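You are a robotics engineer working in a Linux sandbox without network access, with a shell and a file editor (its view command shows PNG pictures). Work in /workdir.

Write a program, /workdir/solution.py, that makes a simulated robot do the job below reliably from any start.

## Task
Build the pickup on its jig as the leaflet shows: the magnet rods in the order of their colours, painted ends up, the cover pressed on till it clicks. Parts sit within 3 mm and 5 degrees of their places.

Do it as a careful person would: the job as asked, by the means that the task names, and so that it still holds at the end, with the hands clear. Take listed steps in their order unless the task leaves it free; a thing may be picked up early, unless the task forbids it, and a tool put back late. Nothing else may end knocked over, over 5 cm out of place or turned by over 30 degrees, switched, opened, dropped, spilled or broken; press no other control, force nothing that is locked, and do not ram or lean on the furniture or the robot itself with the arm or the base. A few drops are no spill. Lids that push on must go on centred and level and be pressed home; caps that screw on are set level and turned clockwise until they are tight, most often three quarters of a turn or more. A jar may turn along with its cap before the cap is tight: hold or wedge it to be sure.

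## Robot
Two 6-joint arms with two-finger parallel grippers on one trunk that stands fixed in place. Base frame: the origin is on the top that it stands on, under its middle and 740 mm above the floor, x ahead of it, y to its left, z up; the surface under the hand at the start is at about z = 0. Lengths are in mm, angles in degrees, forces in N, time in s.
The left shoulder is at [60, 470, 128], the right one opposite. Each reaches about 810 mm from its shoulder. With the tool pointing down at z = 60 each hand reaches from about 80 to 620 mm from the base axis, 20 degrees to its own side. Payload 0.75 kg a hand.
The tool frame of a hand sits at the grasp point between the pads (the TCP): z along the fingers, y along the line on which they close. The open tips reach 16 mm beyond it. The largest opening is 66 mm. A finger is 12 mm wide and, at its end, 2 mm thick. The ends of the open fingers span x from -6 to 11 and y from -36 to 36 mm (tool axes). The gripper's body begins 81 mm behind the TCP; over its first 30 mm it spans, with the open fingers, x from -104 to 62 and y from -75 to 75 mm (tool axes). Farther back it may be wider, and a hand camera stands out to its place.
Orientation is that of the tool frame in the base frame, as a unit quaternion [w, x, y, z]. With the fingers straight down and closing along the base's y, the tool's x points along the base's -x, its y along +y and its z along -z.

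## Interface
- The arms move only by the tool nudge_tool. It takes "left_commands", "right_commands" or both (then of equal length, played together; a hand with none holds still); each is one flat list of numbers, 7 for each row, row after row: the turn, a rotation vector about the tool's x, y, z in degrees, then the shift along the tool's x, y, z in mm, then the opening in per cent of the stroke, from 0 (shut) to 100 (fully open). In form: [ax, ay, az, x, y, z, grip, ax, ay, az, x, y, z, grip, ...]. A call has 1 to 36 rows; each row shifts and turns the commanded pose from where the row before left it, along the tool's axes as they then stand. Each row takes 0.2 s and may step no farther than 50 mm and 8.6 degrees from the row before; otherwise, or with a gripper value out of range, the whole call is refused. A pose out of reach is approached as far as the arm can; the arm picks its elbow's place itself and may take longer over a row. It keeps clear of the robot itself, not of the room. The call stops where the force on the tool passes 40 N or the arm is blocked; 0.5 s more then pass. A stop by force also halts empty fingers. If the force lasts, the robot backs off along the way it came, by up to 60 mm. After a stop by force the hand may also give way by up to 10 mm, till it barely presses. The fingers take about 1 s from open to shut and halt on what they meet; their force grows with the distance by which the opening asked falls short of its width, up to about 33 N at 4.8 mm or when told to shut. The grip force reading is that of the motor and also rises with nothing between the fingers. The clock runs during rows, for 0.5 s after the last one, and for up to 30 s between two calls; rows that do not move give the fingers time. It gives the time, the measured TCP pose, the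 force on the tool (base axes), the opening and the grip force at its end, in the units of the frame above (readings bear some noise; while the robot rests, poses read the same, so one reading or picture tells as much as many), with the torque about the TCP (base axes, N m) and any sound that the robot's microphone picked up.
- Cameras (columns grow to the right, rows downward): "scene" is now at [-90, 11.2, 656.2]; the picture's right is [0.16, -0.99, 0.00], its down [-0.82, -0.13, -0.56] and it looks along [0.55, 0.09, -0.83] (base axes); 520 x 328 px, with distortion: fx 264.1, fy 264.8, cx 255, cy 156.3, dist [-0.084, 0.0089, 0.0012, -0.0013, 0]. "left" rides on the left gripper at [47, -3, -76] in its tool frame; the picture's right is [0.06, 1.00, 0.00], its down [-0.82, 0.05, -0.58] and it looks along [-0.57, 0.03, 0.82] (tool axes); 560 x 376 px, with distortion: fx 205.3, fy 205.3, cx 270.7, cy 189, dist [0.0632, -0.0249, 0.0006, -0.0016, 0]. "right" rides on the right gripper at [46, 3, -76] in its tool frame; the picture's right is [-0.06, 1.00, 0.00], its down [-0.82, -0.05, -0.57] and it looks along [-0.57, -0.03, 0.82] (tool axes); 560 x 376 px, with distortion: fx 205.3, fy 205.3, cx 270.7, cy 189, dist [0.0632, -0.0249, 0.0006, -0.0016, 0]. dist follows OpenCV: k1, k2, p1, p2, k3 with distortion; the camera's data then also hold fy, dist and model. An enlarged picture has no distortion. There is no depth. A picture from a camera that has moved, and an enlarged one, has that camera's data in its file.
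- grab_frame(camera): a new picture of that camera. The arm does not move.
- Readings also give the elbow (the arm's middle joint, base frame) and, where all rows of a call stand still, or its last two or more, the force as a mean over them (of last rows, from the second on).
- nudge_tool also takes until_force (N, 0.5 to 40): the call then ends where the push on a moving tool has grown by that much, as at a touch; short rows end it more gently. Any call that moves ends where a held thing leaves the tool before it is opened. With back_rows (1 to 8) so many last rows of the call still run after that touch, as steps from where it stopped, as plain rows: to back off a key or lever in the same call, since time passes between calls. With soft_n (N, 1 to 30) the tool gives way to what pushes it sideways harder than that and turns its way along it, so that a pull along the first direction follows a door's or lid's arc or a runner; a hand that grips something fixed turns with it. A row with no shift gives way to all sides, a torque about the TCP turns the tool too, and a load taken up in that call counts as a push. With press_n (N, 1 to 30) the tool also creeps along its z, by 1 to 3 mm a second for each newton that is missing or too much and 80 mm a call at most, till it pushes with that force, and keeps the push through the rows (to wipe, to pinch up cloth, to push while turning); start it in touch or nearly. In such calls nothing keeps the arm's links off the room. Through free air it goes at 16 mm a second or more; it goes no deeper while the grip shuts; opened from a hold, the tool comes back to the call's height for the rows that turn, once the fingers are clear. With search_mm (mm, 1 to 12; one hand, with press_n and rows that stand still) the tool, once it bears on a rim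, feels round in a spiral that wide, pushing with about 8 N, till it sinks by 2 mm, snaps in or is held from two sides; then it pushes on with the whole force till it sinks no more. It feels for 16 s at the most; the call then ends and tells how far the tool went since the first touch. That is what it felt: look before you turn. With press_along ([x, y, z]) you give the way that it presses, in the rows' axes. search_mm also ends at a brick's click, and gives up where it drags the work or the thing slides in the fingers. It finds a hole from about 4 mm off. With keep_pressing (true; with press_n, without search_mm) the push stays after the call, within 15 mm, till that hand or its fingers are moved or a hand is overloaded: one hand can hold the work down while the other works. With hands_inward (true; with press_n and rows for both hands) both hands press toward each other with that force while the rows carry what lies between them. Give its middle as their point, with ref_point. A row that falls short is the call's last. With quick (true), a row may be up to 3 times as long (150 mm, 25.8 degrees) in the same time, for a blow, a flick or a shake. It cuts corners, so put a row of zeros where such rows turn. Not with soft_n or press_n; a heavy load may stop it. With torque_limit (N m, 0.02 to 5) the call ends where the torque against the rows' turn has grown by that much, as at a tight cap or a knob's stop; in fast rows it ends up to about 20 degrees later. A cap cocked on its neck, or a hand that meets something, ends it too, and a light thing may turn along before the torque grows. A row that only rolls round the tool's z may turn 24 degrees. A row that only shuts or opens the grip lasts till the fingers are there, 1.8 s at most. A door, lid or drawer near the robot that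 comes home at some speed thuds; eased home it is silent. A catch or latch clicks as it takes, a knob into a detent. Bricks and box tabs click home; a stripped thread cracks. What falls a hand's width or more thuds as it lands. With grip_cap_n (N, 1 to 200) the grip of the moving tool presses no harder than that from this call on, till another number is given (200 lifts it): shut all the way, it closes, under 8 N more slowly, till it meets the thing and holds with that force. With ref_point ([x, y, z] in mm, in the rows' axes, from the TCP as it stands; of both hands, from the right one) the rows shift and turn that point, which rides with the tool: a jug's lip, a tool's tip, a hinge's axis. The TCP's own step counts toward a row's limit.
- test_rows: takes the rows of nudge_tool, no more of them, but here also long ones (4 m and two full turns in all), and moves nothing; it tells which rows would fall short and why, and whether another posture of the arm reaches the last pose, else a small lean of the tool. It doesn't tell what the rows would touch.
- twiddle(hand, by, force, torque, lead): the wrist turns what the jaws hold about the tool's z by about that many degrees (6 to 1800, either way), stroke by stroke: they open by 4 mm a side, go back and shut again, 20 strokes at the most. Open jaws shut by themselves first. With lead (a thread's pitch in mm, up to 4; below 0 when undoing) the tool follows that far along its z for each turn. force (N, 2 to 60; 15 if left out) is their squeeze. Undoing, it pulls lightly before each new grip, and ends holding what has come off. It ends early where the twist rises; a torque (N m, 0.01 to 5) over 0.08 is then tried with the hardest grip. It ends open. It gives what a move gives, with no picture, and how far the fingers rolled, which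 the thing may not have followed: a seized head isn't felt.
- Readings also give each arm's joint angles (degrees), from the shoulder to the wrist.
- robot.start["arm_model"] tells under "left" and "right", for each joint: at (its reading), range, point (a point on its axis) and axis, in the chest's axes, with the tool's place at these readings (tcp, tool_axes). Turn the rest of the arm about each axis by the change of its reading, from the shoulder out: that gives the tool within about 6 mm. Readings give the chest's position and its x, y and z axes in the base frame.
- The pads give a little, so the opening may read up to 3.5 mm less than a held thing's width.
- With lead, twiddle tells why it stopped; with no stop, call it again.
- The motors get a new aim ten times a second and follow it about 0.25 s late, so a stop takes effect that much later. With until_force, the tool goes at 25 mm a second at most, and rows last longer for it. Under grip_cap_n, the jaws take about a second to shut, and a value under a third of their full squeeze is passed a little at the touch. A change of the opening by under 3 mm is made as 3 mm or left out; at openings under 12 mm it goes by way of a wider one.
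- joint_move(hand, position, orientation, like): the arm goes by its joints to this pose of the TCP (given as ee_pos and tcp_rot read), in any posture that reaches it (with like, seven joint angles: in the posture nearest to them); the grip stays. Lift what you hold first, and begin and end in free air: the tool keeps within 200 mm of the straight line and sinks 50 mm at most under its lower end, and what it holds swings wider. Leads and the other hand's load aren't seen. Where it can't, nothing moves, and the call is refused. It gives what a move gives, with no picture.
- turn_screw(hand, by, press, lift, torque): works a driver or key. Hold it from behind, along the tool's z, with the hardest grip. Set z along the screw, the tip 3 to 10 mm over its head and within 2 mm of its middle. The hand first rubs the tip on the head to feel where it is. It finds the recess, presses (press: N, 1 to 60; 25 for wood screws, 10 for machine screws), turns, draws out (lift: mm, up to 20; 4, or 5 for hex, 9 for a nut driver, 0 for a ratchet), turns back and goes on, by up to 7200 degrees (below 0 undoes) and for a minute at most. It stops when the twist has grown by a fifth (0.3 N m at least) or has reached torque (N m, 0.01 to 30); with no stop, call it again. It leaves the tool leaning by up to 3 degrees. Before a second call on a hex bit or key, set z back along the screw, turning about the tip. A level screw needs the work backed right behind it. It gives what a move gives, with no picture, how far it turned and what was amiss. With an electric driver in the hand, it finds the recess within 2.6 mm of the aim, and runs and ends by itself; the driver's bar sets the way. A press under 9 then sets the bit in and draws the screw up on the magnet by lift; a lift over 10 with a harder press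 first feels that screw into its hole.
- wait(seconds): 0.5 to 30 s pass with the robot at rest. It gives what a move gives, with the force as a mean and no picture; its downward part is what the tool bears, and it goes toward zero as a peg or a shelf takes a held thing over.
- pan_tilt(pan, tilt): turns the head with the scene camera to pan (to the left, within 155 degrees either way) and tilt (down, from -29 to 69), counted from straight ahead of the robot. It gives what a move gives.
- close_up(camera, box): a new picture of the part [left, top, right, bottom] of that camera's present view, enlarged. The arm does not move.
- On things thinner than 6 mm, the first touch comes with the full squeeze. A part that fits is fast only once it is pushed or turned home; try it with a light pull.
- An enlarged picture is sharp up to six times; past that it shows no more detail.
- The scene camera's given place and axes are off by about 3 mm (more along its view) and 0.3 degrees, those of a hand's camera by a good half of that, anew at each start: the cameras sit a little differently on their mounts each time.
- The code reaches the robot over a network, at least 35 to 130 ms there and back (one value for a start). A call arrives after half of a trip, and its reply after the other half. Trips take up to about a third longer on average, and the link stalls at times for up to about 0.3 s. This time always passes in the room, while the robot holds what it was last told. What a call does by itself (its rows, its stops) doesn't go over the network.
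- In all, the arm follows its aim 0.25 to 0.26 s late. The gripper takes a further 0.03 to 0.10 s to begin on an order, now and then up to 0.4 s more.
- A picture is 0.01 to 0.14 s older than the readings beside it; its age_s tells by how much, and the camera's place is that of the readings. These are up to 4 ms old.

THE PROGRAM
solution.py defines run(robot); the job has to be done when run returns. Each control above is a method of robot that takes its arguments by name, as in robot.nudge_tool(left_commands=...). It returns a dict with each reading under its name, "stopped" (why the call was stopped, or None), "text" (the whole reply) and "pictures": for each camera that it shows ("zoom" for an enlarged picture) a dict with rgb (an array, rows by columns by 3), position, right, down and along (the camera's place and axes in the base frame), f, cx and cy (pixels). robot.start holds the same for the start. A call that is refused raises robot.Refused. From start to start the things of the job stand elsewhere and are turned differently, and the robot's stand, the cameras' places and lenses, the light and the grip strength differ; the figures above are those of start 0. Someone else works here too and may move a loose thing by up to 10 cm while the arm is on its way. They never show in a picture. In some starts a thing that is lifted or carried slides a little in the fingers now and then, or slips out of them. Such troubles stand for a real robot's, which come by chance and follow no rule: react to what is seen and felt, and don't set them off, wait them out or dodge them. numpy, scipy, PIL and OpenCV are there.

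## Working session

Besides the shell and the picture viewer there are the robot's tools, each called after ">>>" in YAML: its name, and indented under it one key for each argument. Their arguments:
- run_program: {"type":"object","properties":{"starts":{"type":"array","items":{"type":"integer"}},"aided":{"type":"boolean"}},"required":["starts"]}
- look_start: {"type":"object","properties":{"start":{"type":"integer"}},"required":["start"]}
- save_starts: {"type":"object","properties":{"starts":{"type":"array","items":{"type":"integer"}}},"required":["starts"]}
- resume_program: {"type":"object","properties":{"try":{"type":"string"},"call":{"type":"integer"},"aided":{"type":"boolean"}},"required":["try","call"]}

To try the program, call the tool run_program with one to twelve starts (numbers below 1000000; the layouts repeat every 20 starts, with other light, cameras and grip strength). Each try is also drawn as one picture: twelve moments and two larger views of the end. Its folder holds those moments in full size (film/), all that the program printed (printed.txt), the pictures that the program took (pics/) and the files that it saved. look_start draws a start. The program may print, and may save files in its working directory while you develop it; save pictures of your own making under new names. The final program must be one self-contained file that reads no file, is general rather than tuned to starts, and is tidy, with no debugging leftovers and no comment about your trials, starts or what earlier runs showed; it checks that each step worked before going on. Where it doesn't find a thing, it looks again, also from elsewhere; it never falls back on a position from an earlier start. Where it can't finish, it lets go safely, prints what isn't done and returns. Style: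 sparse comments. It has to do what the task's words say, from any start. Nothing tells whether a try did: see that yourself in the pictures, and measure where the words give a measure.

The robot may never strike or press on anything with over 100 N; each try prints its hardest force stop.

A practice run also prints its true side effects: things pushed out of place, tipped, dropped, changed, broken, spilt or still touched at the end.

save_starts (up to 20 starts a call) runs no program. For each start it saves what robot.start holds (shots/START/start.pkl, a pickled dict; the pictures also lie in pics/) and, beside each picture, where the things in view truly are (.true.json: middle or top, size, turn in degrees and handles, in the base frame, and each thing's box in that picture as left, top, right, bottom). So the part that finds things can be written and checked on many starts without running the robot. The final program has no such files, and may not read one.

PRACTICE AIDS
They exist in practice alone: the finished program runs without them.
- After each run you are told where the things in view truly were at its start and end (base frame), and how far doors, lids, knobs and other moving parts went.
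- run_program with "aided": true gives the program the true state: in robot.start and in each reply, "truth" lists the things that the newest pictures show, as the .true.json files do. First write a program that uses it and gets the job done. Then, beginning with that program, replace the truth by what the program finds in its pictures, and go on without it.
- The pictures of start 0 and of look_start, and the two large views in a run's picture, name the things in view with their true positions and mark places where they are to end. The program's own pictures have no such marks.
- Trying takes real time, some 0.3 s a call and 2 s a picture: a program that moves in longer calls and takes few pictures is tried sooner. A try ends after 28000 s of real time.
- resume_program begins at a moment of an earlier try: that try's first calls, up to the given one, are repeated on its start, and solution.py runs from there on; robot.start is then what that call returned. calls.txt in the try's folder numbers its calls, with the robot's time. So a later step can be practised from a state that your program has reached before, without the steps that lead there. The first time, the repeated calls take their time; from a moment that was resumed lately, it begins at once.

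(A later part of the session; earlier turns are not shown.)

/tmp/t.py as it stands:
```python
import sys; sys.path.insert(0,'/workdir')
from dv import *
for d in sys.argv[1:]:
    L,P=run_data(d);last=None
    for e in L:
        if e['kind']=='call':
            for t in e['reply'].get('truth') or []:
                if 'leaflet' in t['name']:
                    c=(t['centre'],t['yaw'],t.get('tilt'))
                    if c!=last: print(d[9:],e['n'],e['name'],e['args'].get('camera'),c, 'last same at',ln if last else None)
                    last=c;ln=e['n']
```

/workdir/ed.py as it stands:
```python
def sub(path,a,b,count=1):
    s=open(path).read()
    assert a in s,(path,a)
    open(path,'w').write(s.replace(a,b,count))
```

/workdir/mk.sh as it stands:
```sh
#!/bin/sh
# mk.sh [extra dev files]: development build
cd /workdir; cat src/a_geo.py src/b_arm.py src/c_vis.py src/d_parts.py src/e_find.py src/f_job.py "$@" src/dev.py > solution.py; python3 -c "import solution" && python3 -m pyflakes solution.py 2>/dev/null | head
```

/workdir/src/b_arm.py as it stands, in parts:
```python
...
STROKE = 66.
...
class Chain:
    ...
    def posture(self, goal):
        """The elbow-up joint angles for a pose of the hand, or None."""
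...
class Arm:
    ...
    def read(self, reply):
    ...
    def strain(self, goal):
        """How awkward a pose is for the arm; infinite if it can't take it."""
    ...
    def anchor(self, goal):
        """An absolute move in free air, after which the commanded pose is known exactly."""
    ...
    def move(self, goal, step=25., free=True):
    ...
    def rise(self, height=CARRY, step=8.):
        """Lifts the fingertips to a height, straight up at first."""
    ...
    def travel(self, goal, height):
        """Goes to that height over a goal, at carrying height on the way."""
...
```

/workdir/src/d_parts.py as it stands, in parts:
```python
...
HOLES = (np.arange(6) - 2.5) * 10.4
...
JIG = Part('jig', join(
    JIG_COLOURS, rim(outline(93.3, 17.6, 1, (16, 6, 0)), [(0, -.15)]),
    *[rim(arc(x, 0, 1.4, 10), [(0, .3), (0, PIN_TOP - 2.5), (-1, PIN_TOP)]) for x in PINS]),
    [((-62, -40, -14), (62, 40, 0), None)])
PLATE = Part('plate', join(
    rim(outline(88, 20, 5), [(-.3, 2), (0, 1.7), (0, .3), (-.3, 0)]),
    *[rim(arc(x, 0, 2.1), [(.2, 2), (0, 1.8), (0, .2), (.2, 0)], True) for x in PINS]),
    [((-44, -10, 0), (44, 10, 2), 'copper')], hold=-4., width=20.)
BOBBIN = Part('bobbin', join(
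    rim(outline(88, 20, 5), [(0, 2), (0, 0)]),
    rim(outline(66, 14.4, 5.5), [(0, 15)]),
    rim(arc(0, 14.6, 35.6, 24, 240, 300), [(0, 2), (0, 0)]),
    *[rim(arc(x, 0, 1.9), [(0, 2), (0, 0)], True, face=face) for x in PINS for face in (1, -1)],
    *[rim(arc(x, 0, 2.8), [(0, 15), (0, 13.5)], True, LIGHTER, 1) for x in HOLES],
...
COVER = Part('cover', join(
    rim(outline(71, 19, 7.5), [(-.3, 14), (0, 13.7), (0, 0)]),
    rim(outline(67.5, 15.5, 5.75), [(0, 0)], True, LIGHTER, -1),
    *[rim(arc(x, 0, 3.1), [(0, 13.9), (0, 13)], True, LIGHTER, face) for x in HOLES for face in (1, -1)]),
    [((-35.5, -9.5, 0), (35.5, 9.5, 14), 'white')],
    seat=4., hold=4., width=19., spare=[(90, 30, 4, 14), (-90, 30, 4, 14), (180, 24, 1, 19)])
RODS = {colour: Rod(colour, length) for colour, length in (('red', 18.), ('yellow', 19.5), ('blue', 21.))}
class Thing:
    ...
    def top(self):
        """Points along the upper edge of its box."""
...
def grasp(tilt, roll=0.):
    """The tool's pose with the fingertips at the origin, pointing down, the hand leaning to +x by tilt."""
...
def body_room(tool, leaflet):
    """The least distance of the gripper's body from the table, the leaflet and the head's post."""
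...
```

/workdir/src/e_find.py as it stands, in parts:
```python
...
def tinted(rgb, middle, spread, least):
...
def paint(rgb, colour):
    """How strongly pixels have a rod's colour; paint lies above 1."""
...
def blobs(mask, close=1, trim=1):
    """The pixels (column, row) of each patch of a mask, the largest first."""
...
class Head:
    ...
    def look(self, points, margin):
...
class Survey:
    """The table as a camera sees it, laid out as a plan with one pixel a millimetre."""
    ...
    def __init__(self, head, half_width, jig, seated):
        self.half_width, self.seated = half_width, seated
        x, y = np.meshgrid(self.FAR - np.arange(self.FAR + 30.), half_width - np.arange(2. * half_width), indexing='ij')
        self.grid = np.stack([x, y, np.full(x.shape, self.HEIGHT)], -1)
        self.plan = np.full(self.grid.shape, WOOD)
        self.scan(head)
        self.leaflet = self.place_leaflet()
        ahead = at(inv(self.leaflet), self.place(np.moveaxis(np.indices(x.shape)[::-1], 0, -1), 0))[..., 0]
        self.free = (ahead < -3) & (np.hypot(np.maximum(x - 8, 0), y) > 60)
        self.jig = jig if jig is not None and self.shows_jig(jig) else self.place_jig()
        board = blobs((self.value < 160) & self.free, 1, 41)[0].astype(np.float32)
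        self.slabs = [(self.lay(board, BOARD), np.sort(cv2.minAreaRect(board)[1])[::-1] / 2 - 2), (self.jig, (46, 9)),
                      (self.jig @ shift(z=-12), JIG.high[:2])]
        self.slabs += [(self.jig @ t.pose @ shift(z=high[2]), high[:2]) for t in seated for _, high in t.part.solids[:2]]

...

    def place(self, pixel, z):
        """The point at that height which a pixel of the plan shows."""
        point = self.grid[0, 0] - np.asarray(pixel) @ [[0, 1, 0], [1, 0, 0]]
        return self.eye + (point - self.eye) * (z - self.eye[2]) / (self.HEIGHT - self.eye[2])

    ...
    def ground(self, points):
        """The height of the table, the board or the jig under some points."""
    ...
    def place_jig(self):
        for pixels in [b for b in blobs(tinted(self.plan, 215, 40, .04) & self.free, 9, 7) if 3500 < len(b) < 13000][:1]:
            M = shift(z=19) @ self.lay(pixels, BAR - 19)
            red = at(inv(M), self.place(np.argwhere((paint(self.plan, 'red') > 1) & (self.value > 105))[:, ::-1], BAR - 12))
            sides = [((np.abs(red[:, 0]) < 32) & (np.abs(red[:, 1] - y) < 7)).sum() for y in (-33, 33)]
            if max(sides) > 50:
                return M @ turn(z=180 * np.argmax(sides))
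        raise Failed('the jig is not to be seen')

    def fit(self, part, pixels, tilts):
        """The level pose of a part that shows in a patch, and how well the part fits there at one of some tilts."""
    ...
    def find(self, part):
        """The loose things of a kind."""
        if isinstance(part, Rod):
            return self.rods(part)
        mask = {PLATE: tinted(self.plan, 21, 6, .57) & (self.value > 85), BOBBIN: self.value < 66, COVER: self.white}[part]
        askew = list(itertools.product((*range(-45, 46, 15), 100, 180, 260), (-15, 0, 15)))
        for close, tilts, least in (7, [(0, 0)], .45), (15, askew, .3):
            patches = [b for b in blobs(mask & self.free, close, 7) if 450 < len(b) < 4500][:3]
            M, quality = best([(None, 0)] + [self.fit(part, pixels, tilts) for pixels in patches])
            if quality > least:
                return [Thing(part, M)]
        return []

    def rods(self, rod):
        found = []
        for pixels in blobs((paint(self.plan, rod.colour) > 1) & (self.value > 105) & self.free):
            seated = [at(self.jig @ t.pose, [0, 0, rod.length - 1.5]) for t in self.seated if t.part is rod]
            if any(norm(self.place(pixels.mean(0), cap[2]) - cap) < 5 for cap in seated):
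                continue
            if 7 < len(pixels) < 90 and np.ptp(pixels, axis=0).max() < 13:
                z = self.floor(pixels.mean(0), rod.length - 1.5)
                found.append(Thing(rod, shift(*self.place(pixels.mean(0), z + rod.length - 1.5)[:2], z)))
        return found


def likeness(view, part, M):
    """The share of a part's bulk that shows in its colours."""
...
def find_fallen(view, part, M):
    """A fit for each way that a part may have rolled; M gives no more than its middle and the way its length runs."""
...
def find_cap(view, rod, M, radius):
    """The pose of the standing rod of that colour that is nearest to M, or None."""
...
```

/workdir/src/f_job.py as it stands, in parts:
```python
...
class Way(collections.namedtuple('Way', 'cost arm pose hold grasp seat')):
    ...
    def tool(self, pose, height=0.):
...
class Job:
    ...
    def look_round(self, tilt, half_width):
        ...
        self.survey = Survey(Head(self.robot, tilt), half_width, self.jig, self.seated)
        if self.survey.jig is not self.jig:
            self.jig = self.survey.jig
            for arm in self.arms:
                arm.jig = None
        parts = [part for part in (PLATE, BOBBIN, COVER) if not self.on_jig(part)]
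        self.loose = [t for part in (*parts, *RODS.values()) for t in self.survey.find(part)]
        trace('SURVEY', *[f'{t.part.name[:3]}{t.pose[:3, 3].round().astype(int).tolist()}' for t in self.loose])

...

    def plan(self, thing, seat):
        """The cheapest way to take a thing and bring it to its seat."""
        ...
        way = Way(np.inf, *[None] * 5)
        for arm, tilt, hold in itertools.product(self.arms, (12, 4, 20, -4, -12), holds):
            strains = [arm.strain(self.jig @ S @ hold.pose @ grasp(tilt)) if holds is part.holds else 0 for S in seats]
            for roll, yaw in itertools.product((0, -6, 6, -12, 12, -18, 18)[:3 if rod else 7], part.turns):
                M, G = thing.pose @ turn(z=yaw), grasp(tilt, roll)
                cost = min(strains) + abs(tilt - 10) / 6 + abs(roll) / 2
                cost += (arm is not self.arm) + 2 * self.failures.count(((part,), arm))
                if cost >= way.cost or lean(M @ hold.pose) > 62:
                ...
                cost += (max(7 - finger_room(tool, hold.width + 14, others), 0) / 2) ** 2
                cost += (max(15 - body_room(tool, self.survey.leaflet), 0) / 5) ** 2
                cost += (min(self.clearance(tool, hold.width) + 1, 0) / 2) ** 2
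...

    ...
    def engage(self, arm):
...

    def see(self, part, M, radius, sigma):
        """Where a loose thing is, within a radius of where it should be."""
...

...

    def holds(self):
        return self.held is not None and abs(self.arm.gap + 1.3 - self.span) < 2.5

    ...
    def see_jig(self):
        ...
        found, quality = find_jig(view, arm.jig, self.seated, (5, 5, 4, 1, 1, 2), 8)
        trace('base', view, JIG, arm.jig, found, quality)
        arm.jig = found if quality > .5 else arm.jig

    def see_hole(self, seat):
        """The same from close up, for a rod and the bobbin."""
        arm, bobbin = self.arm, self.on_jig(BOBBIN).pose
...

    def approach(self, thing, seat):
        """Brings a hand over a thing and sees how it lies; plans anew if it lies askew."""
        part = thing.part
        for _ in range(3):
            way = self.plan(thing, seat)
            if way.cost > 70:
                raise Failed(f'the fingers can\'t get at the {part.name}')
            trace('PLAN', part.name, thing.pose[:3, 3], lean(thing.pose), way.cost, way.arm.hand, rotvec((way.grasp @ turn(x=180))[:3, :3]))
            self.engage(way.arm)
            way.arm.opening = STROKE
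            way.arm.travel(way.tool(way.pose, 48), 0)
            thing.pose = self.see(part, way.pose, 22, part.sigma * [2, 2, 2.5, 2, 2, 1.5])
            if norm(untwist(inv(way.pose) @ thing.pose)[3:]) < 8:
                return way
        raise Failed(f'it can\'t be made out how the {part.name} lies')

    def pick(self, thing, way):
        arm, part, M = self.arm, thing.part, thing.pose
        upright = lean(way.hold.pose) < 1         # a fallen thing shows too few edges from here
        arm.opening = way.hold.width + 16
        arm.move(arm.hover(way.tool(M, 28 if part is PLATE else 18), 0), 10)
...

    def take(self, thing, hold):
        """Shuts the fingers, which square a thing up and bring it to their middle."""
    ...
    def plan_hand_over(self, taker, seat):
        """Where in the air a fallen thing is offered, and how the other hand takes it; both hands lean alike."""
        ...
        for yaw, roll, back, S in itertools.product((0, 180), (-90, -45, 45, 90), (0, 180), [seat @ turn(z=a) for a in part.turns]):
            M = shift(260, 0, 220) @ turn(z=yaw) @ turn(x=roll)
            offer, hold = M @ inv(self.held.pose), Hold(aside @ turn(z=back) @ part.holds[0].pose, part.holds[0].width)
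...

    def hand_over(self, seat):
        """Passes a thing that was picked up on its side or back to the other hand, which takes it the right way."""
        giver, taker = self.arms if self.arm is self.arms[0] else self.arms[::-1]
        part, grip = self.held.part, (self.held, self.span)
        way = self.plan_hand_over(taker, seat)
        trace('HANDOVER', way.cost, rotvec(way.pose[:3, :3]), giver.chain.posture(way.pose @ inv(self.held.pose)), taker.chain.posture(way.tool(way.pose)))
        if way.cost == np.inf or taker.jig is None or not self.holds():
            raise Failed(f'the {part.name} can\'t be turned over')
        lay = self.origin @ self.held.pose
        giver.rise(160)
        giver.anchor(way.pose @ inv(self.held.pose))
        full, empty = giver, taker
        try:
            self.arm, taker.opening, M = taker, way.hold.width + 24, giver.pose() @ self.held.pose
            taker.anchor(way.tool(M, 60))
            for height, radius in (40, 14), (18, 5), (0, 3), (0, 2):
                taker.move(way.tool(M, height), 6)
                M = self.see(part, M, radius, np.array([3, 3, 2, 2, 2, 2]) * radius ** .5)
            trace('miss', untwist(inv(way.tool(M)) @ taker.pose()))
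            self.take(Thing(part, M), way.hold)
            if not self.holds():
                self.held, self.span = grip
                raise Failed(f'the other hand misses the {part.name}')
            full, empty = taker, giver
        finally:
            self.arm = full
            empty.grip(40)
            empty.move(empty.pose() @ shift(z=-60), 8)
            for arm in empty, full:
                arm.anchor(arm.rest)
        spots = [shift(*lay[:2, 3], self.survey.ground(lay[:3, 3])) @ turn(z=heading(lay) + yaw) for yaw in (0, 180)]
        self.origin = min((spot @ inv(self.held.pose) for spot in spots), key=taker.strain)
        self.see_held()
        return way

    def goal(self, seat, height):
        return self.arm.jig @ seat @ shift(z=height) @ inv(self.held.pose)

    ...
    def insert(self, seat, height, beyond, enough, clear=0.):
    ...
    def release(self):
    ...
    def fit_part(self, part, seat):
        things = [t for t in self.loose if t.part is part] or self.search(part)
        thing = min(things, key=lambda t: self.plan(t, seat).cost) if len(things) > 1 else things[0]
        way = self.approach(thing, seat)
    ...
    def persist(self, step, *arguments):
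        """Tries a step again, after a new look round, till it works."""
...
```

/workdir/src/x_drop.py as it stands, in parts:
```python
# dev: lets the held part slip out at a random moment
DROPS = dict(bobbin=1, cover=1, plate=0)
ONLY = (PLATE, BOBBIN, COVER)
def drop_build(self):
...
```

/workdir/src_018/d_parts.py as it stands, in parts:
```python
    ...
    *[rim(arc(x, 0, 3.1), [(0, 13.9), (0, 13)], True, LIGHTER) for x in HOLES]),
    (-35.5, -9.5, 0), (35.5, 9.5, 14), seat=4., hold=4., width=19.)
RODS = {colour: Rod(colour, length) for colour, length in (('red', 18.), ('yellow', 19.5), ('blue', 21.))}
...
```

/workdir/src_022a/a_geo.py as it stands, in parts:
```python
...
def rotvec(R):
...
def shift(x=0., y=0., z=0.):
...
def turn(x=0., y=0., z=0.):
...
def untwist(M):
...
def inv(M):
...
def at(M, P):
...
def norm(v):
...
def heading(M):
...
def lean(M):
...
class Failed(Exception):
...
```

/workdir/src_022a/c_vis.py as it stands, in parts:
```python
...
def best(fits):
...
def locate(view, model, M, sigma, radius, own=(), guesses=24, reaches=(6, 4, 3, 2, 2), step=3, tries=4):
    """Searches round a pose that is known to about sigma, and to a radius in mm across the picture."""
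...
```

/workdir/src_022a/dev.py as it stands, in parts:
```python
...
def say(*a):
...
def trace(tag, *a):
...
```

```bash
cd /workdir && python3 - <<'E'
from ed import sub
f='src/f_job.py'
sub('src/d_parts.py',"seat=4., hold=4., width=19., spare=[(90, 30, 4, 14), (-90, 30, 4, 14), (180, 24, 1, 19)])","seat=4., hold=4., width=19.)")
# free region follows the camera
sub('src/e_find.py',"""        ahead = at(inv(self.leaflet), self.place(np.moveaxis(np.indices(x.shape)[::-1], 0, -1), 0))[..., 0]
        self.free = (ahead < -3) & (np.hypot(np.maximum(x - 8, 0), y) > 60)
""","")
sub('src/e_find.py','''    def place(self, pixel, z):''','''    def patches(self, mask, close=1, trim=1):
        """The blobs of a mask that belong neither to the leaflet nor to the head's post."""
        points = self.place(np.moveaxis(np.indices(mask.shape)[::-1], 0, -1), 0)
        free = (at(inv(self.leaflet), points)[..., 0] < -3) & (np.hypot(np.maximum(self.grid[..., 0] - 8, 0), self.grid[..., 1]) > 60)
        return blobs(mask & free, close, trim)

    def place(self, pixel, z):''')
sub('src/e_find.py',"blobs((self.value < 160) & self.free, 1, 41)","self.patches(self.value < 160, 1, 41)")
sub('src/e_find.py',"blobs(tinted(self.plan, 215, 40, .04) & self.free, 9, 7)","self.patches(tinted(self.plan, 215, 40, .04), 9, 7)")
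sub('src/e_find.py',"blobs(mask & self.free, close, 7)","self.patches(mask, close, 7)")
sub('src/e_find.py',"blobs((paint(self.plan, rod.colour) > 1) & (self.value > 105) & self.free)","self.patches((paint(self.plan, rod.colour) > 1) & (self.value > 105))")
sub(f,"def plan(self, thing, seat):","def plan(self, thing, seat, arms):")
sub(f,"in itertools.product(self.arms, (12, 4, 20, -4, -12), holds)","in itertools.product(arms, (12, 4, 20, -4, -12), holds)")
sub(f,"(0, -6, 6, -12, 12, -18, 18)[:3 if rod else 7]","(0, -6, 6, -12, 12, -18, 18, -24, 24)[:3 if rod else 9]")
sub(f,"+ 2 * self.failures.count(","+ 4 * self.failures.count(")
sub(f,"(max(15 - body_room(tool, self.survey.leaflet), 0) / 5) ** 2","(max(15 - body_room(tool, self.survey.leaflet), 0) / 3) ** 2")
sub(f,"key=lambda t: self.plan(t, seat).cost)","key=lambda t: self.plan(t, seat, self.arms).cost)")
s=open(f).read()
a=s.index("    def see(self");b=s.index("    def holds(")
s=s[:a]+'''    def face(self, tool):
        """Goes to a pose for looking, drawn back from the leaflet as far as need be."""
        lack = max(15 - body_room(tool, self.survey.leaflet), 0)
        self.arm.travel(shift(*-lack * self.survey.leaflet[:3, 0]) @ tool, 0)

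    def see(self, part, M, radius, sigma):
        """Where a loose thing is, within a radius of where it should be."""
        view = self.arm.look(at(M, part.corners), 4 + radius)
        if isinstance(part, Rod):
            start = find_cap(view, part, M, radius)
            found, quality = (M, 0) if start is None else locate(view, part.edges, start, sigma, 1.5, step=2)
        else:
            found, quality = locate(view, part.edges, M, sigma, radius, part.own, guesses=60 if radius < 10 else 200)
        trace('see', view, part, M, found, quality)
        if radius > 20 and part in (BOBBIN, COVER) and quality * self.likely(view, part, found) < .58:
            return self.see_fallen(part, M)
        if quality < .47:
            raise Failed(f'the {part.name} is not where it was')
        return found

    def likely(self, view, part, M):
        """Near 1 for a pose that shows the part's colours and lies on what is under it, rather than in it."""
        middle = at(M, part.middle * [1, 0, 1])
        sunk = max(self.survey.ground(middle) + 1 - middle[2], 0)
        return min(likeness(view, part, M) / .8, 1) / (1 + (sunk / 5) ** 2)

    def see_fallen(self, part, M):
        """Where a thing is that may have fallen over: the pose that fits best in views from both sides."""
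        views, over = [], shift(*at(M, part.middle)) @ turn(z=heading(self.arm.pose()))
        for roll in (-16, 16):
            self.face(over @ turn(x=roll) @ shift(z=55) @ grasp(8))
            views.append(self.arm.look(at(M, part.corners), 28))
        scored = [(M, 0)]
        for pose in (pose for view in views for pose, quality in find_fallen(view, part, M) if quality > .4):
            fits = [fit(view, part.edges, pose, (1.5, 1.5, 1.5, 2, 2, 1), part.own, (6, 4, 3, 2, 2)) for view in views]
            scored.append((fits[1][0], np.prod([quality * self.likely(view, part, P) for view, (P, quality) in zip(views, fits)])))
        found, score = best(scored)
        for view in views: trace('fallen', view, part, M, found, score)
        trace('FALLEN', at(found, part.middle), *['%.0f:%.2f' % (lean(P), q) for P, q in sorted(scored, key=lambda p: -p[1])[:6]])
        if score < .27:
            raise Failed(f'the {part.name} is not where it was')
        return found

'''+s[b:]
a=s.index("    def approach(");b=s.index("    def pick(")
s=s[:a]+'''    def approach(self, thing, seat):
        """Brings a hand over a thing and sees how it lies; plans anew if it lies askew."""
        part, way = thing.part, self.plan(thing, seat, self.arms)
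        if way.arm is None:
            raise Failed(f'the {part.name} is out of reach')
        trace('PLAN', part.name, thing.pose[:3, 3], lean(thing.pose), way.cost, way.arm.hand, rotvec((way.grasp @ turn(x=180))[:3, :3]))
        self.engage(way.arm)
        way.arm.opening = STROKE
        self.face(way.tool(way.pose, 48))
        thing.pose = self.see(part, way.pose, 22, part.sigma * [2, 2, 2.5, 2, 2, 1.5])
        askew = norm(untwist(inv(way.pose) @ thing.pose)[3:]) > 8
        way = self.plan(thing, seat, [way.arm]) if askew else way
        if askew: trace('REPLAN', lean(thing.pose), way.cost, way.arm and rotvec((way.grasp @ turn(x=180))[:3, :3]))
        if way.cost > 60:
            raise Failed(f'the fingers can\\'t get at the {part.name}')
        if askew:
            self.face(shift(z=35) @ way.tool(thing.pose))
        return way

'''+s[b:]
a=s.index("    def hand_over(");b=s.index("    def goal(")
s=s[:a]+'''    def hand_over(self, seat):
        """Passes a thing that was picked up on its side or back to the other hand, which takes it the right way."""
        giver, taker = self.arms if self.arm is self.arms[0] else self.arms[::-1]
        part, grip, way = self.held.part, (self.held, self.span), self.plan_hand_over(taker, seat)
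        trace('HANDOVER', way.cost, rotvec(way.pose[:3, :3]), giver.chain.posture(way.pose @ inv(self.held.pose)), taker.chain.posture(way.tool(way.pose)))
        if way.cost == np.inf or taker.jig is None or not self.holds():
            raise Failed(f'the {part.name} can\\'t be turned over')
        lay = self.origin @ self.held.pose
        giver.rise(150)
        giver.move(way.pose @ inv(self.held.pose))
        full, empty = giver, taker
        try:
            self.arm, taker.opening, M = taker, way.hold.width + 30, giver.pose() @ self.held.pose
            taker.move(way.tool(M, 80))
            for height, radius, sigma in (40, 14, (10, 10, 8, 25, 10, 6)), (18, 5, (4, 4, 3, 3, 3, 3)):
                taker.move(way.tool(M, height), 8)
                M = self.see(part, M, radius, sigma)
            for _ in range(2):
                taker.move(way.tool(M), 5)
            trace('miss', untwist(inv(way.tool(M)) @ taker.pose()))
            self.take(Thing(part, M), way.hold)
            if not self.holds():
                self.held, self.span = grip
                raise Failed(f'the other hand misses the {part.name}')
            full, empty = taker, giver
        finally:
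            self.arm = full
            empty.grip(44)
            empty.move(empty.pose() @ shift(z=-70), 10)
            empty.move(empty.rest, 35)
        spots = [shift(*lay[:2, 3], self.survey.ground(lay[:3, 3])) @ turn(z=heading(lay) + yaw) for yaw in (0, 180)]
        self.origin = min((spot @ inv(self.held.pose) for spot in spots), key=taker.strain)
        return way

'''+s[b:]
open(f,'w').write(s)
sub(f,"shift(260, 0, 220) @ turn(z=yaw)","shift(260, 0, 190) @ turn(z=yaw)")
sub('src/x_drop.py',"DROPS = dict(bobbin=1, cover=1, plate=0)\nONLY = (PLATE, BOBBIN, COVER)","DROPS = dict(bobbin=1, cover=0, plate=0)\nONLY = (PLATE, BOBBIN)")
E
./mk.sh src/x_drop.py; sed -n '/def travel/,/def above/p' src/b_arm.py
```

```text
    def travel(self, goal, height):
        """Goes to that height over a goal, at carrying height on the way."""
        self.rise()
        self.move(self.hover(goal, max(CARRY - at(goal, TIP)[2], height + 3)))
        self.move(self.hover(goal, height), 14)

    def above(self, goal, point, height):
```

>>> run_program:
  starts: [17,18,15,19,4,35,2,11]
  aided: true

```text
start 17: the program ran to its end; ended at 246 s after 164 calls; force stops 0; side effects: none; picture: runs/023_start17/film.png
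truly, at the start (base frame, mm): copper base plate middle [230.0, 210.0, 19.0], turned -90.0 degrees; wound bobbin middle [399.0, -75.0, 17.0], turned -21.0 degrees; short magnet rod middle [410.0, 59.0, 18.0], turned -140.0 degrees; medium magnet rod middle [190.0, -23.0, 19.0], turned 68.0 degrees; long magnet rod middle [300.0, -80.0, 20.0], turned -90.0 degrees; medium magnet rod middle [152.0, -244.0, 10.0], turned 155.0 degrees; white pickup cover middle [388.0, 152.0, 16.0], turned 32.0 degrees; pickup jig middle [275.0, 40.0, 26.0], turned -90.0 degrees; pickup leaflet middle [560.0, 40.0, 133.0], turned -90.0 degrees; brown parts board middle [295.0, 40.0, 9.0], turned -90.0 degrees
truly, at the end (base frame, mm): copper base plate middle [275.0, 40.0, 36.0], turned 90.0 degrees; wound bobbin middle [270.0, 40.0, 45.0], turned -90.0 degrees; short magnet rod middle [410.0, 59.0, 18.0], turned -140.0 degrees; medium magnet rod middle [190.0, -23.0, 19.0], turned 68.0 degrees; long magnet rod middle [240.0, -176.0, 20.0], turned -90.0 degrees; long magnet rod middle [300.0, -80.0, 20.0], turned -90.0 degrees; short magnet rod middle [211.0, -120.0, 18.0], turned -122.0 degrees; medium magnet rod middle [152.0, -244.0, 10.0], turned 155.0 degrees; white pickup cover middle [388.0, 152.0, 16.0], turned 32.0 degrees; pickup jig middle [275.0, 40.0, 26.0], turned -90.0 degrees; brown parts board middle [295.0, 40.0, 9.0], turned -90.0 degrees; pickup leaflet middle [560.0, 40.0, 133.0], turned -90.0 degrees

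start 18: the program ran to its end; ended at 214 s after 148 calls; force stops 0; side effects: none; picture: runs/023_start18/film.png
truly, at the start (base frame, mm): copper base plate middle [130.0, 210.0, 19.0], turned -90.0 degrees; wound bobbin middle [275.0, 17.0, 17.0], turned 0.0 degrees; short magnet rod middle [204.0, 120.0, 18.0], turned -131.0 degrees; long magnet rod middle [200.0, -80.0, 20.0], turned -90.0 degrees; white pickup cover middle [322.0, 256.0, 16.0], turned 73.0 degrees; pickup leaflet middle [460.0, 40.0, 133.0], turned -90.0 degrees; pickup jig middle [175.0, 40.0, 26.0], turned -90.0 degrees; brown parts board middle [195.0, 40.0, 9.0], turned -90.0 degrees
truly, at the end (base frame, mm): copper base plate middle [175.0, 40.0, 36.0], turned -90.0 degrees; wound bobbin middle [170.0, 40.0, 45.0], turned -90.0 degrees; short magnet rod middle [204.0, 120.0, 18.0], turned -131.0 degrees; long magnet rod middle [140.0, -176.0, 20.0], turned -90.0 degrees; long magnet rod middle [200.0, -80.0, 20.0], turned -90.0 degrees; short magnet rod middle [98.0, -109.0, 18.0], turned 103.0 degrees; white pickup cover middle [322.0, 256.0, 16.0], turned 72.0 degrees; pickup leaflet middle [460.0, 40.0, 133.0], turned -90.0 degrees; pickup jig middle [175.0, 40.0, 26.0], turned -90.0 degrees; brown parts board middle [195.0, 40.0, 9.0], turned -90.0 degrees

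start 15: the program ran to its end; ended at 249 s after 154 calls; force stops 0; side effects: none; picture: runs/023_start15/film.png
truly, at the start (base frame, mm): copper base plate middle [230.0, 160.0, 19.0], turned -90.0 degrees; wound bobbin middle [407.0, 0.0, 17.0], turned -144.0 degrees; short magnet rod middle [398.0, -80.0, 18.0], turned 14.0 degrees; medium magnet rod middle [377.0, -250.0, 19.0], turned 34.0 degrees; long magnet rod middle [240.0, -226.0, 20.0], turned -90.0 degrees; long magnet rod middle [300.0, -130.0, 20.0], turned -90.0 degrees; medium magnet rod middle [232.0, -266.0, 19.0], turned 152.0 degrees; white pickup cover middle [385.0, 84.0, 16.0], turned -19.0 degrees; pickup jig middle [275.0, -10.0, 26.0], turned -90.0 degrees; brown parts board middle [295.0, -10.0, 9.0], turned -90.0 degrees; pickup leaflet middle [560.0, -10.0, 133.0], turned -90.0 degrees
truly, at the end (base frame, mm): copper base plate middle [275.0, -10.0, 36.0], turned -90.0 degrees; wound bobbin middle [270.0, -10.0, 45.0], turned -90.0 degrees; short magnet rod middle [398.0, -80.0, 18.0], turned 14.0 degrees; medium magnet rod middle [377.0, -250.0, 19.0], turned 34.0 degrees; long magnet rod middle [240.0, -226.0, 20.0], turned -90.0 degrees; long magnet rod middle [300.0, -130.0, 20.0], turned -90.0 degrees; short magnet rod middle [157.0, -171.0, 9.0], turned 146.0 degrees; medium magnet rod middle [232.0, -266.0, 19.0], turned 152.0 degrees; white pickup cover middle [385.0, 84.0, 16.0], turned -19.0 degrees; pickup jig middle [275.0, -10.0, 26.0], turned -90.0 degrees; brown parts board middle [295.0, -10.0, 9.0], turned -90.0 degrees; pickup leaflet middle [560.0, -10.0, 133.0], turned -90.0 degrees

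start 19: the program ran to its end; ended at 141 s after 126 calls; force stops 0; side effects: none; picture: runs/023_start19/film.png
truly, at the start (base frame, mm): copper base plate middle [130.0, 160.0, 19.0], turned -90.0 degrees; wound bobbin middle [261.0, 46.0, 17.0], turned -89.0 degrees; short magnet rod middle [241.0, -127.0, 18.0], turned 51.0 degrees; medium magnet rod middle [155.0, 96.0, 19.0], turned 36.0 degrees; long magnet rod middle [200.0, -130.0, 20.0], turned -90.0 degrees; white pickup cover middle [256.0, -63.0, 16.0], turned 66.0 degrees; pickup leaflet middle [454.0, 27.0, 133.0], turned -88.0 degrees; pickup jig middle [175.0, -10.0, 26.0], turned -90.0 degrees; brown parts board middle [195.0, -10.0, 9.0], turned -90.0 degrees
truly, at the end (base frame, mm): copper base plate middle [175.0, -10.0, 36.0], turned -90.0 degrees; wound bobbin middle [170.0, -10.0, 45.0], turned -90.0 degrees; short magnet rod middle [241.0, -127.0, 18.0], turned 51.0 degrees; medium magnet rod middle [155.0, 96.0, 19.0], turned 36.0 degrees; long magnet rod middle [140.0, -226.0, 20.0], turned -90.0 degrees; long magnet rod middle [200.0, -130.0, 20.0], turned -90.0 degrees; short magnet rod middle [97.0, 1.0, 18.0], turned -47.0 degrees; white pickup cover middle [256.0, -63.0, 16.0], turned 66.0 degrees; pickup leaflet middle [454.0, 27.0, 133.0], turned -88.0 degrees; brown parts board middle [195.0, -10.0, 9.0], turned -90.0 degrees; pickup jig middle [175.0, -10.0, 26.0], turned -90.0 degrees

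start 4: the program ran to its end; ended at 198 s after 137 calls; force stops 0; side effects: none; picture: runs/023_start4/film.png
truly, at the start (base frame, mm): copper base plate middle [230.0, 210.0, 19.0], turned -90.0 degrees; wound bobbin middle [288.0, 255.0, 17.0], turned -81.0 degrees; medium magnet rod middle [205.0, 103.0, 19.0], turned -26.0 degrees; long magnet rod middle [240.0, -176.0, 20.0], turned -90.0 degrees; long magnet rod middle [300.0, -80.0, 20.0], turned -90.0 degrees; short magnet rod middle [211.0, 147.0, 18.0], turned 28.0 degrees; white pickup cover middle [366.0, -83.0, 16.0], turned -173.0 degrees; pickup jig middle [275.0, 40.0, 26.0], turned -90.0 degrees; brown parts board middle [295.0, 40.0, 9.0], turned -90.0 degrees; pickup leaflet middle [558.0, 11.0, 133.0], turned -89.0 degrees
truly, at the end (base frame, mm): copper base plate middle [275.0, 40.0, 36.0], turned 90.0 degrees; wound bobbin middle [270.0, 40.0, 45.0], turned -90.0 degrees; medium magnet rod middle [205.0, 103.0, 19.0], turned -26.0 degrees; long magnet rod middle [240.0, -176.0, 20.0], turned -90.0 degrees; long magnet rod middle [300.0, -80.0, 20.0], turned -90.0 degrees; short magnet rod middle [211.0, 147.0, 18.0], turned 28.0 degrees; medium magnet rod middle [76.0, -148.0, 10.0], turned -101.0 degrees; white pickup cover middle [366.0, -83.0, 16.0], turned -173.0 degrees; pickup jig middle [275.0, 40.0, 26.0], turned -90.0 degrees; brown parts board middle [295.0, 40.0, 9.0], turned -90.0 degrees; pickup leaflet middle [558.0, 11.0, 133.0], turned -89.0 degrees

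start 35: the program ran to its end; ended at 147 s after 125 calls; force stops 0; side effects: none; picture: runs/023_start35/film.png
truly, at the start (base frame, mm): copper base plate middle [230.0, 160.0, 19.0], turned -90.0 degrees; wound bobbin middle [407.0, 0.0, 17.0], turned -144.0 degrees; short magnet rod middle [398.0, -80.0, 18.0], turned 14.0 degrees; medium magnet rod middle [377.0, -250.0, 19.0], turned 34.0 degrees; long magnet rod middle [240.0, -226.0, 20.0], turned -90.0 degrees; long magnet rod middle [300.0, -130.0, 20.0], turned -90.0 degrees; short magnet rod middle [157.0, -171.0, 9.0], turned 146.0 degrees; medium magnet rod middle [232.0, -266.0, 19.0], turned 152.0 degrees; white pickup cover middle [385.0, 84.0, 16.0], turned -19.0 degrees; pickup jig middle [275.0, -10.0, 26.0], turned -90.0 degrees; brown parts board middle [295.0, -10.0, 9.0], turned -90.0 degrees; pickup leaflet middle [560.0, -10.0, 133.0], turned -90.0 degrees
truly, at the end (base frame, mm): copper base plate middle [275.0, -10.0, 36.0], turned -89.0 degrees; wound bobbin middle [270.0, -10.0, 45.0], turned -90.0 degrees; short magnet rod middle [398.0, -80.0, 18.0], turned 14.0 degrees; medium magnet rod middle [377.0, -250.0, 19.0], turned 34.0 degrees; long magnet rod middle [240.0, -226.0, 20.0], turned -90.0 degrees; long magnet rod middle [300.0, -130.0, 20.0], turned -90.0 degrees; short magnet rod middle [157.0, -171.0, 9.0], turned 146.0 degrees; medium magnet rod middle [232.0, -266.0, 19.0], turned 152.0 degrees; white pickup cover middle [385.0, 84.0, 16.0], turned -19.0 degrees; pickup jig middle [275.0, -10.0, 26.0], turned -90.0 degrees; brown parts board middle [295.0, -10.0, 9.0], turned -90.0 degrees; pickup leaflet middle [560.0, -10.0, 133.0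], turned -90.0 degrees

start 2: the program ran to its end; ended at 315 s after 191 calls; force stops 0; side effects: none; picture: runs/023_start2/film.png
truly, at the start (base frame, mm): copper base plate middle [230.0, 210.0, 19.0], turned -90.0 degrees; wound bobbin middle [306.0, 241.0, 17.0], turned 69.0 degrees; short magnet rod middle [406.0, 137.0, 18.0], turned -42.0 degrees; medium magnet rod middle [218.0, 41.0, 19.0], turned 60.0 degrees; long magnet rod middle [240.0, -176.0, 20.0], turned -90.0 degrees; long magnet rod middle [300.0, -80.0, 20.0], turned -90.0 degrees; short magnet rod middle [201.0, -48.0, 18.0], turned -9.0 degrees; medium magnet rod middle [228.0, -224.0, 19.0], turned -105.0 degrees; white pickup cover middle [391.0, -87.0, 16.0], turned -142.0 degrees; pickup jig middle [275.0, 40.0, 26.0], turned -90.0 degrees; brown parts board middle [295.0, 40.0, 9.0], turned -90.0 degrees; pickup leaflet middle [546.0, 75.0, 133.0], turned -91.0 degrees
truly, at the end (base frame, mm): copper base plate middle [275.0, 40.0, 36.0], turned 90.0 degrees; wound bobbin middle [270.0, 40.0, 45.0], turned -90.0 degrees; medium magnet rod middle [218.0, 41.0, 19.0], turned 60.0 degrees; long magnet rod middle [240.0, -176.0, 20.0], turned -90.0 degrees; long magnet rod middle [300.0, -80.0, 20.0], turned -90.0 degrees; short magnet rod middle [201.0, -48.0, 18.0], turned -9.0 degrees; medium magnet rod middle [228.0, -224.0, 19.0], turned -105.0 degrees; white pickup cover middle [391.0, -87.0, 16.0], turned -142.0 degrees; pickup jig middle [275.0, 40.0, 26.0], turned -90.0 degrees; brown parts board middle [295.0, 40.0, 9.0], turned -90.0 degrees; pickup leaflet middle [546.0, 75.0, 133.0], turned -91.0 degrees

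start 11: the program ran to its end; ended at 187 s after 141 calls; force stops 0; side effects: none; picture: runs/023_start11/film.png
truly, at the start (base frame, mm): copper base plate middle [180.0, 110.0, 19.0], turned -90.0 degrees; wound bobbin middle [350.0, -59.0, 17.0], turned -107.0 degrees; short magnet rod middle [237.0, 23.0, 18.0], turned 125.0 degrees; medium magnet rod middle [165.0, -21.0, 19.0], turned -118.0 degrees; long magnet rod middle [250.0, -180.0, 20.0], turned -90.0 degrees; short magnet rod middle [167.0, -59.0, 18.0], turned -23.0 degrees; medium magnet rod middle [275.0, -245.0, 19.0], turned -56.0 degrees; white pickup cover middle [326.0, -157.0, 16.0], turned -147.0 degrees; pickup leaflet middle [507.0, -21.0, 133.0], turned -88.0 degrees; pickup jig middle [225.0, -60.0, 26.0], turned -90.0 degrees; brown parts board middle [245.0, -60.0, 9.0], turned -90.0 degrees
truly, at the end (base frame, mm): copper base plate middle [225.0, -60.0, 36.0], turned -90.0 degrees; wound bobbin middle [220.0, -60.0, 45.0], turned -90.0 degrees; short magnet rod middle [237.0, 23.0, 18.0], turned 125.0 degrees; medium magnet rod middle [165.0, -21.0, 19.0], turned -118.0 degrees; long magnet rod middle [190.0, -276.0, 20.0], turned -90.0 degrees; long magnet rod middle [250.0, -180.0, 20.0], turned -90.0 degrees; short magnet rod middle [167.0, -59.0, 18.0], turned -23.0 degrees; medium magnet rod middle [275.0, -245.0, 19.0], turned -56.0 degrees; white pickup cover middle [326.0, -157.0, 16.0], turned -147.0 degrees; pickup jig middle [225.0, -60.0, 26.0], turned -90.0 degrees; brown parts board middle [245.0, -60.0, 9.0], turned -90.0 degrees; pickup leaflet middle [507.0, -21.0, 133.0], turned -88.0 degrees
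```

```bash
cd /workdir && for d in runs/023_*; do echo == $d; grep -v "SURVEY\|PECK\|CHECK\|LOST\|PLAN plate\|does not sit" $d/brief.txt | tail -n +2| cut -c1-130; grep '!!' $d/say.txt | cut -c1-140; done; python3 /tmp/t.py runs/023_* | grep -v "at None"
```

```text
== runs/023_start11
76 DROP bobbin [ 6.2 -0.4 16.4]
101 TRUTH wound bobbin [205.0, -67.0, 39.0] -98.0 37
101 PLAN bobbin [213.6 -67.9  23. ] 0.0 25.0 left [-6.   4.  -0.2]
111 FALLEN [203.8 -66.5  37.9] 37:0.44 37:0.42 37:0.27 37:0.26 130:0.14 23:0.13
111 REPLAN 36.8 5.9 [-0. 12.  0.]
END 141 187.0
== runs/023_start15
76 DROP bobbin [-4.9 18.1 44.2]
100 TRUTH wound bobbin [330.0, -8.0, 17.0] -90.0 180
100 PLAN bobbin [338.3  -2.8   9. ] 0.0 18.7 left [12.  12.   1.3]
111 FALLEN [334.7  -4.1  16.8] 180:0.43 174:0.42 180:0.41 180:0.38 170:0.29 166:0.24
111 REPLAN 179.6 35.5 [23.8 19.7  4.2]
120 HANDOVER 0.7 [  -0.  -127.3  127.3] [ 48.7  16.3 117.3 110.   69.3 133.1] [ 55.9   9.  129.6 149.2  52.9 -70.2]
END 154 248.9
== runs/023_start17
77 DROP bobbin [10.4  8.4 42.9]
101 TRUTH wound bobbin [303.0, 35.0, 37.0] -88.0 103
114 SEARCH bobbin [319.8  33.5  23. ]
114 PLAN bobbin [319.8  33.5  23. ] 0.0 7.4 left [-0.  4.  0.]
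124 FALLEN [306.2  39.2  32.7] 107:0.36 95:0.18 54:0.09 138:0.09 74:0.07 96:0.06
124 REPLAN 106.8 22.9 [-0.  4.  0.]
135 HANDOVER 4.6 [ -0.  -68.9 166.3] [56.5  6.9 96.7 31.5 39.1 40.1] [ 62.8   1.4 104.6  19.   30.4  54.3]
END 164 245.8
== runs/023_start18
76 DROP bobbin [-10.9   9.5  17.7]
101 TRUTH wound bobbin [204.0, 52.0, 37.0] -88.0 103
101 PLAN bobbin [196.   55.6  23. ] 0.0 22.6 right [18.   4.   0.6]
111 FALLEN [204.8  49.6  33.7] 101:0.77 101:0.73 101:0.35 105:0.30 140:0.11 73:0.10
111 REPLAN 101.3 15.7 [-0.  4.  0.]
120 HANDOVER 4.6 [-45.   0.   0.] [56.5  7.3 96.5 31.9 39.1 39.8] [ 62.8   1.4 104.6  19.   30.3  54.3]
END 148 214.3
== runs/023_start19
72 DROP bobbin [ 4.   1.1 50.2]
95 TRUTH wound bobbin [171.0, -17.0, 48.0] -90.0 5
95 PLAN bobbin [177.7 -21.6  37. ] 0.0 6.0 right [-0. 12.  0.]
END 126 140.9
== runs/023_start2
75 DROP bobbin [ 7.1  0.4 47.4]
99 TRUTH wound bobbin [301.0, 34.0, 37.0] -91.0 103
99 PLAN bobbin [303.3  25.6  23. ] 0.0 8.6 right [-0. 12.  0.]
109 FALLEN [299.7  31.2  35.2] 103:0.42 103:0.38 106:0.09 129:0.09 122:0.07 62:0.07
109 REPLAN 103.1 20.2 [-0.  4.  0.]
120 FAILED the right arm was stopped (stopped in row 5 (right hand): the held thing left the tool; the commanded pose is now the m
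140 TRUTH wound bobbin [301.0, 22.0, 31.0] -86.0 175
140 PLAN bobbin [304.3  19.   23. ] 0.0 12.2 left [-0. 12.  0.]
150 FALLEN [299.4  16.1  29.6] 176:0.56 177:0.55 176:0.53 176:0.51 176:0.51 177:0.47
150 REPLAN 175.5 11.3 [-0.  4.  0.]
158 HANDOVER 0.0 [90.  0.  0.] [ 49.8  14.5 120.9 134.2  55.5 -59.8] [ 47.6  14.1 121.5 118.9  64.7 127.7]
END 191 314.7
[120 180s]    !! nudge_tool stopped in row 5 (right hand): the held thing left the tool; the commanded pose is now the measured one stopped 
== runs/023_start35
78 DROP bobbin [-3.9 -6.1 34.6]
101 PLAN bobbin [196.5   5.2   9. ] 0.0 6.2 left [-0. 12.  0.]
END 125 146.5
== runs/023_start4
75 DROP bobbin [  0.7 -13.8  46.9]
98 TRUTH wound bobbin [254.0, 41.0, 38.0] -90.0 35
98 PLAN bobbin [259.5  44.6  23. ] 0.0 25.6 right [6.  4.  0.2]
108 FALLEN [251.7  42.5  37.6] 35:0.44 35:0.41 35:0.27 35:0.26 148:0.17 99:0.12
108 REPLAN 35.2 5.8 [-0. 12.  0.]
END 137 198.1
```

```bash
cd /workdir && cp -r src src_023 && python3 - <<'E'
import glob,re,collections,numpy as np
Q=collections.defaultdict(list)
for f in glob.glob('runs/018_*/say.txt')+glob.glob('runs/02[23]_*/say.txt'):
    part=None;first=False
    for l in open(f):
        w=l.split()
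        if len(w)<3: continue
        if w[2]=='PLAN': part=w[3];first=True
        if w[2]=='base': Q[part,first].append(float(w[-1]));first=False
        if w[2]=='hole': Q['hole'].append(float(w[-1]))
        if w[2]=='like': Q['like',part].append(float(w[-1]))
for k,v in Q.items(): print(k,len(v),np.percentile(v,[0,2,10,50]).round(2))
E
grep -h "like\|CHECK" runs/022_start7/say.txt | tail
```

```text
('plate', True) 26 [0.57 0.62 0.72 0.79]
('plate', False) 59 [0.68 0.68 0.73 0.78]
('bobbin', True) 29 [0.62 0.66 0.73 0.82]
('bobbin', False) 56 [0.66 0.67 0.73 0.8 ]
('red', True) 24 [0.7  0.7  0.71 0.8 ]
hole 154 [0.52 0.54 0.62 0.71]
('yellow', True) 24 [0.7  0.7  0.73 0.81]
('blue', True) 24 [0.71 0.71 0.74 0.8 ]
('cover', True) 15 [0.75 0.75 0.75 0.82]
('cover', False) 34 [0.65 0.66 0.74 0.81]
('like', 'plate') 14 [0.96 0.96 0.97 0.97]
('like', 'bobbin') 39 [0.15 0.16 0.4  0.91]
('like', 'cover') 11 [0. 0. 0. 0.]
[85 98s] like 0.91
[85 98s] CHECK bobbin 7.19 0.46
[128 138s] like 0.94
[128 138s] CHECK bobbin 0.42 0.65
[165 215s] like 0.83
[165 215s] CHECK cover 14.0 0.83
[167 217s] like 0.82
[167 217s] CHECK cover 14.34 0.87
[241 291s] like 0.83
[241 291s] CHECK cover 1.02 0.86
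```

```bash
cd /workdir && python3 - <<'E'
from ed import sub
f='src/f_job.py'
sub(f,"""        if self.survey.jig is not self.jig:
            self.jig = self.survey.jig
            for arm in self.arms:
                arm.jig = None
""","""        for arm in self.arms:
            if arm.jig is not None:
                arm.jig = self.survey.jig @ inv(self.jig) @ arm.jig
        self.jig = self.survey.jig
""")
sub(f,"if way.cost == np.inf or taker.jig is None or not self.holds():","if way.cost == np.inf or not self.holds():")
sub(f,"""        trace('base', view, JIG, arm.jig, found, quality)
        arm.jig = found if quality > .5 else arm.jig
""","""        trace('base', view, JIG, arm.jig, found, quality)
        if quality < .4:
            raise Failed('the jig is not where it was')
        arm.jig = found if quality > .5 else arm.jig
""")
E
cat > src/x_fall.py <<'E'

# dev: forces the fallbacks
def fall_build(self):
    job, todo = self, {'plate', 'jig'}
    home = Job.bring_home
    def bring(s, part, seat):
        arm = s.arm
        if part is PLATE and 'plate' in todo:
            todo.remove('plate')
            pts = np.vstack([t.top() for t in s.loose] + [Thing(JIG, s.jig).top(), Thing(PLATE, s.origin @ s.held.pose).top()])[:, :2]
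            P = s.origin @ s.held.pose
            C = [shift(x, y, -P[2, 3] + s.survey.ground(P[:3, 3] + [x, y, 0]) + 5) @ P @ turn(z=20) for x in range(-40, 90, 10) for y in range(-80, 60, 10)]
            C = [c for c in C if np.ptp(s.survey.ground(Thing(PLATE, c).top())) == 0 and arm.strain(c @ inv(s.held.pose)) < 1]
            c = max(C, key=lambda c: norm(Thing(PLATE, c).top()[:, None, :2] - pts).min())
            trace('DROP', c[:3, 3])
            arm.travel(c @ inv(s.held.pose), 2)
            s.release(); arm.rise()
            raise Failed('dropped')
        if part is BOBBIN and 'jig' in todo:
            todo.remove('jig')
            d = shift(20, 55) @ s.jig @ turn(z=10) @ inv(s.jig)
            s.jig = d @ s.jig
            for a in s.arms: a.jig = d @ a.jig
        if part is COVER:
            arm.snapped = False
            s.insert(seat, 13, 14, 3, clear=6)
            return
        home(s, part, seat)
    Job.bring_home = bring
    rods = Survey.rods
    Survey.rods = lambda s, rod: [] if rod.colour == 'red' and isinstance(s.look.__self__, Head) else rods(s, rod)
    for arm in self.arms:
        arm.anchor(arm.rest)
    for arm in self.arms[::-1]:
        self.persist(self.engage, arm)
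    for part, x in (PLATE, 0), (BOBBIN, 0), (RODS['red'], HOLES[0]), (RODS['red'], HOLES[4]), (COVER, 0):
        self.persist(self.fit_part, part, shift(x, 0, part.seat))
Job.build = fall_build
E
./mk.sh src/x_fall.py
```

```text
(no output)
```

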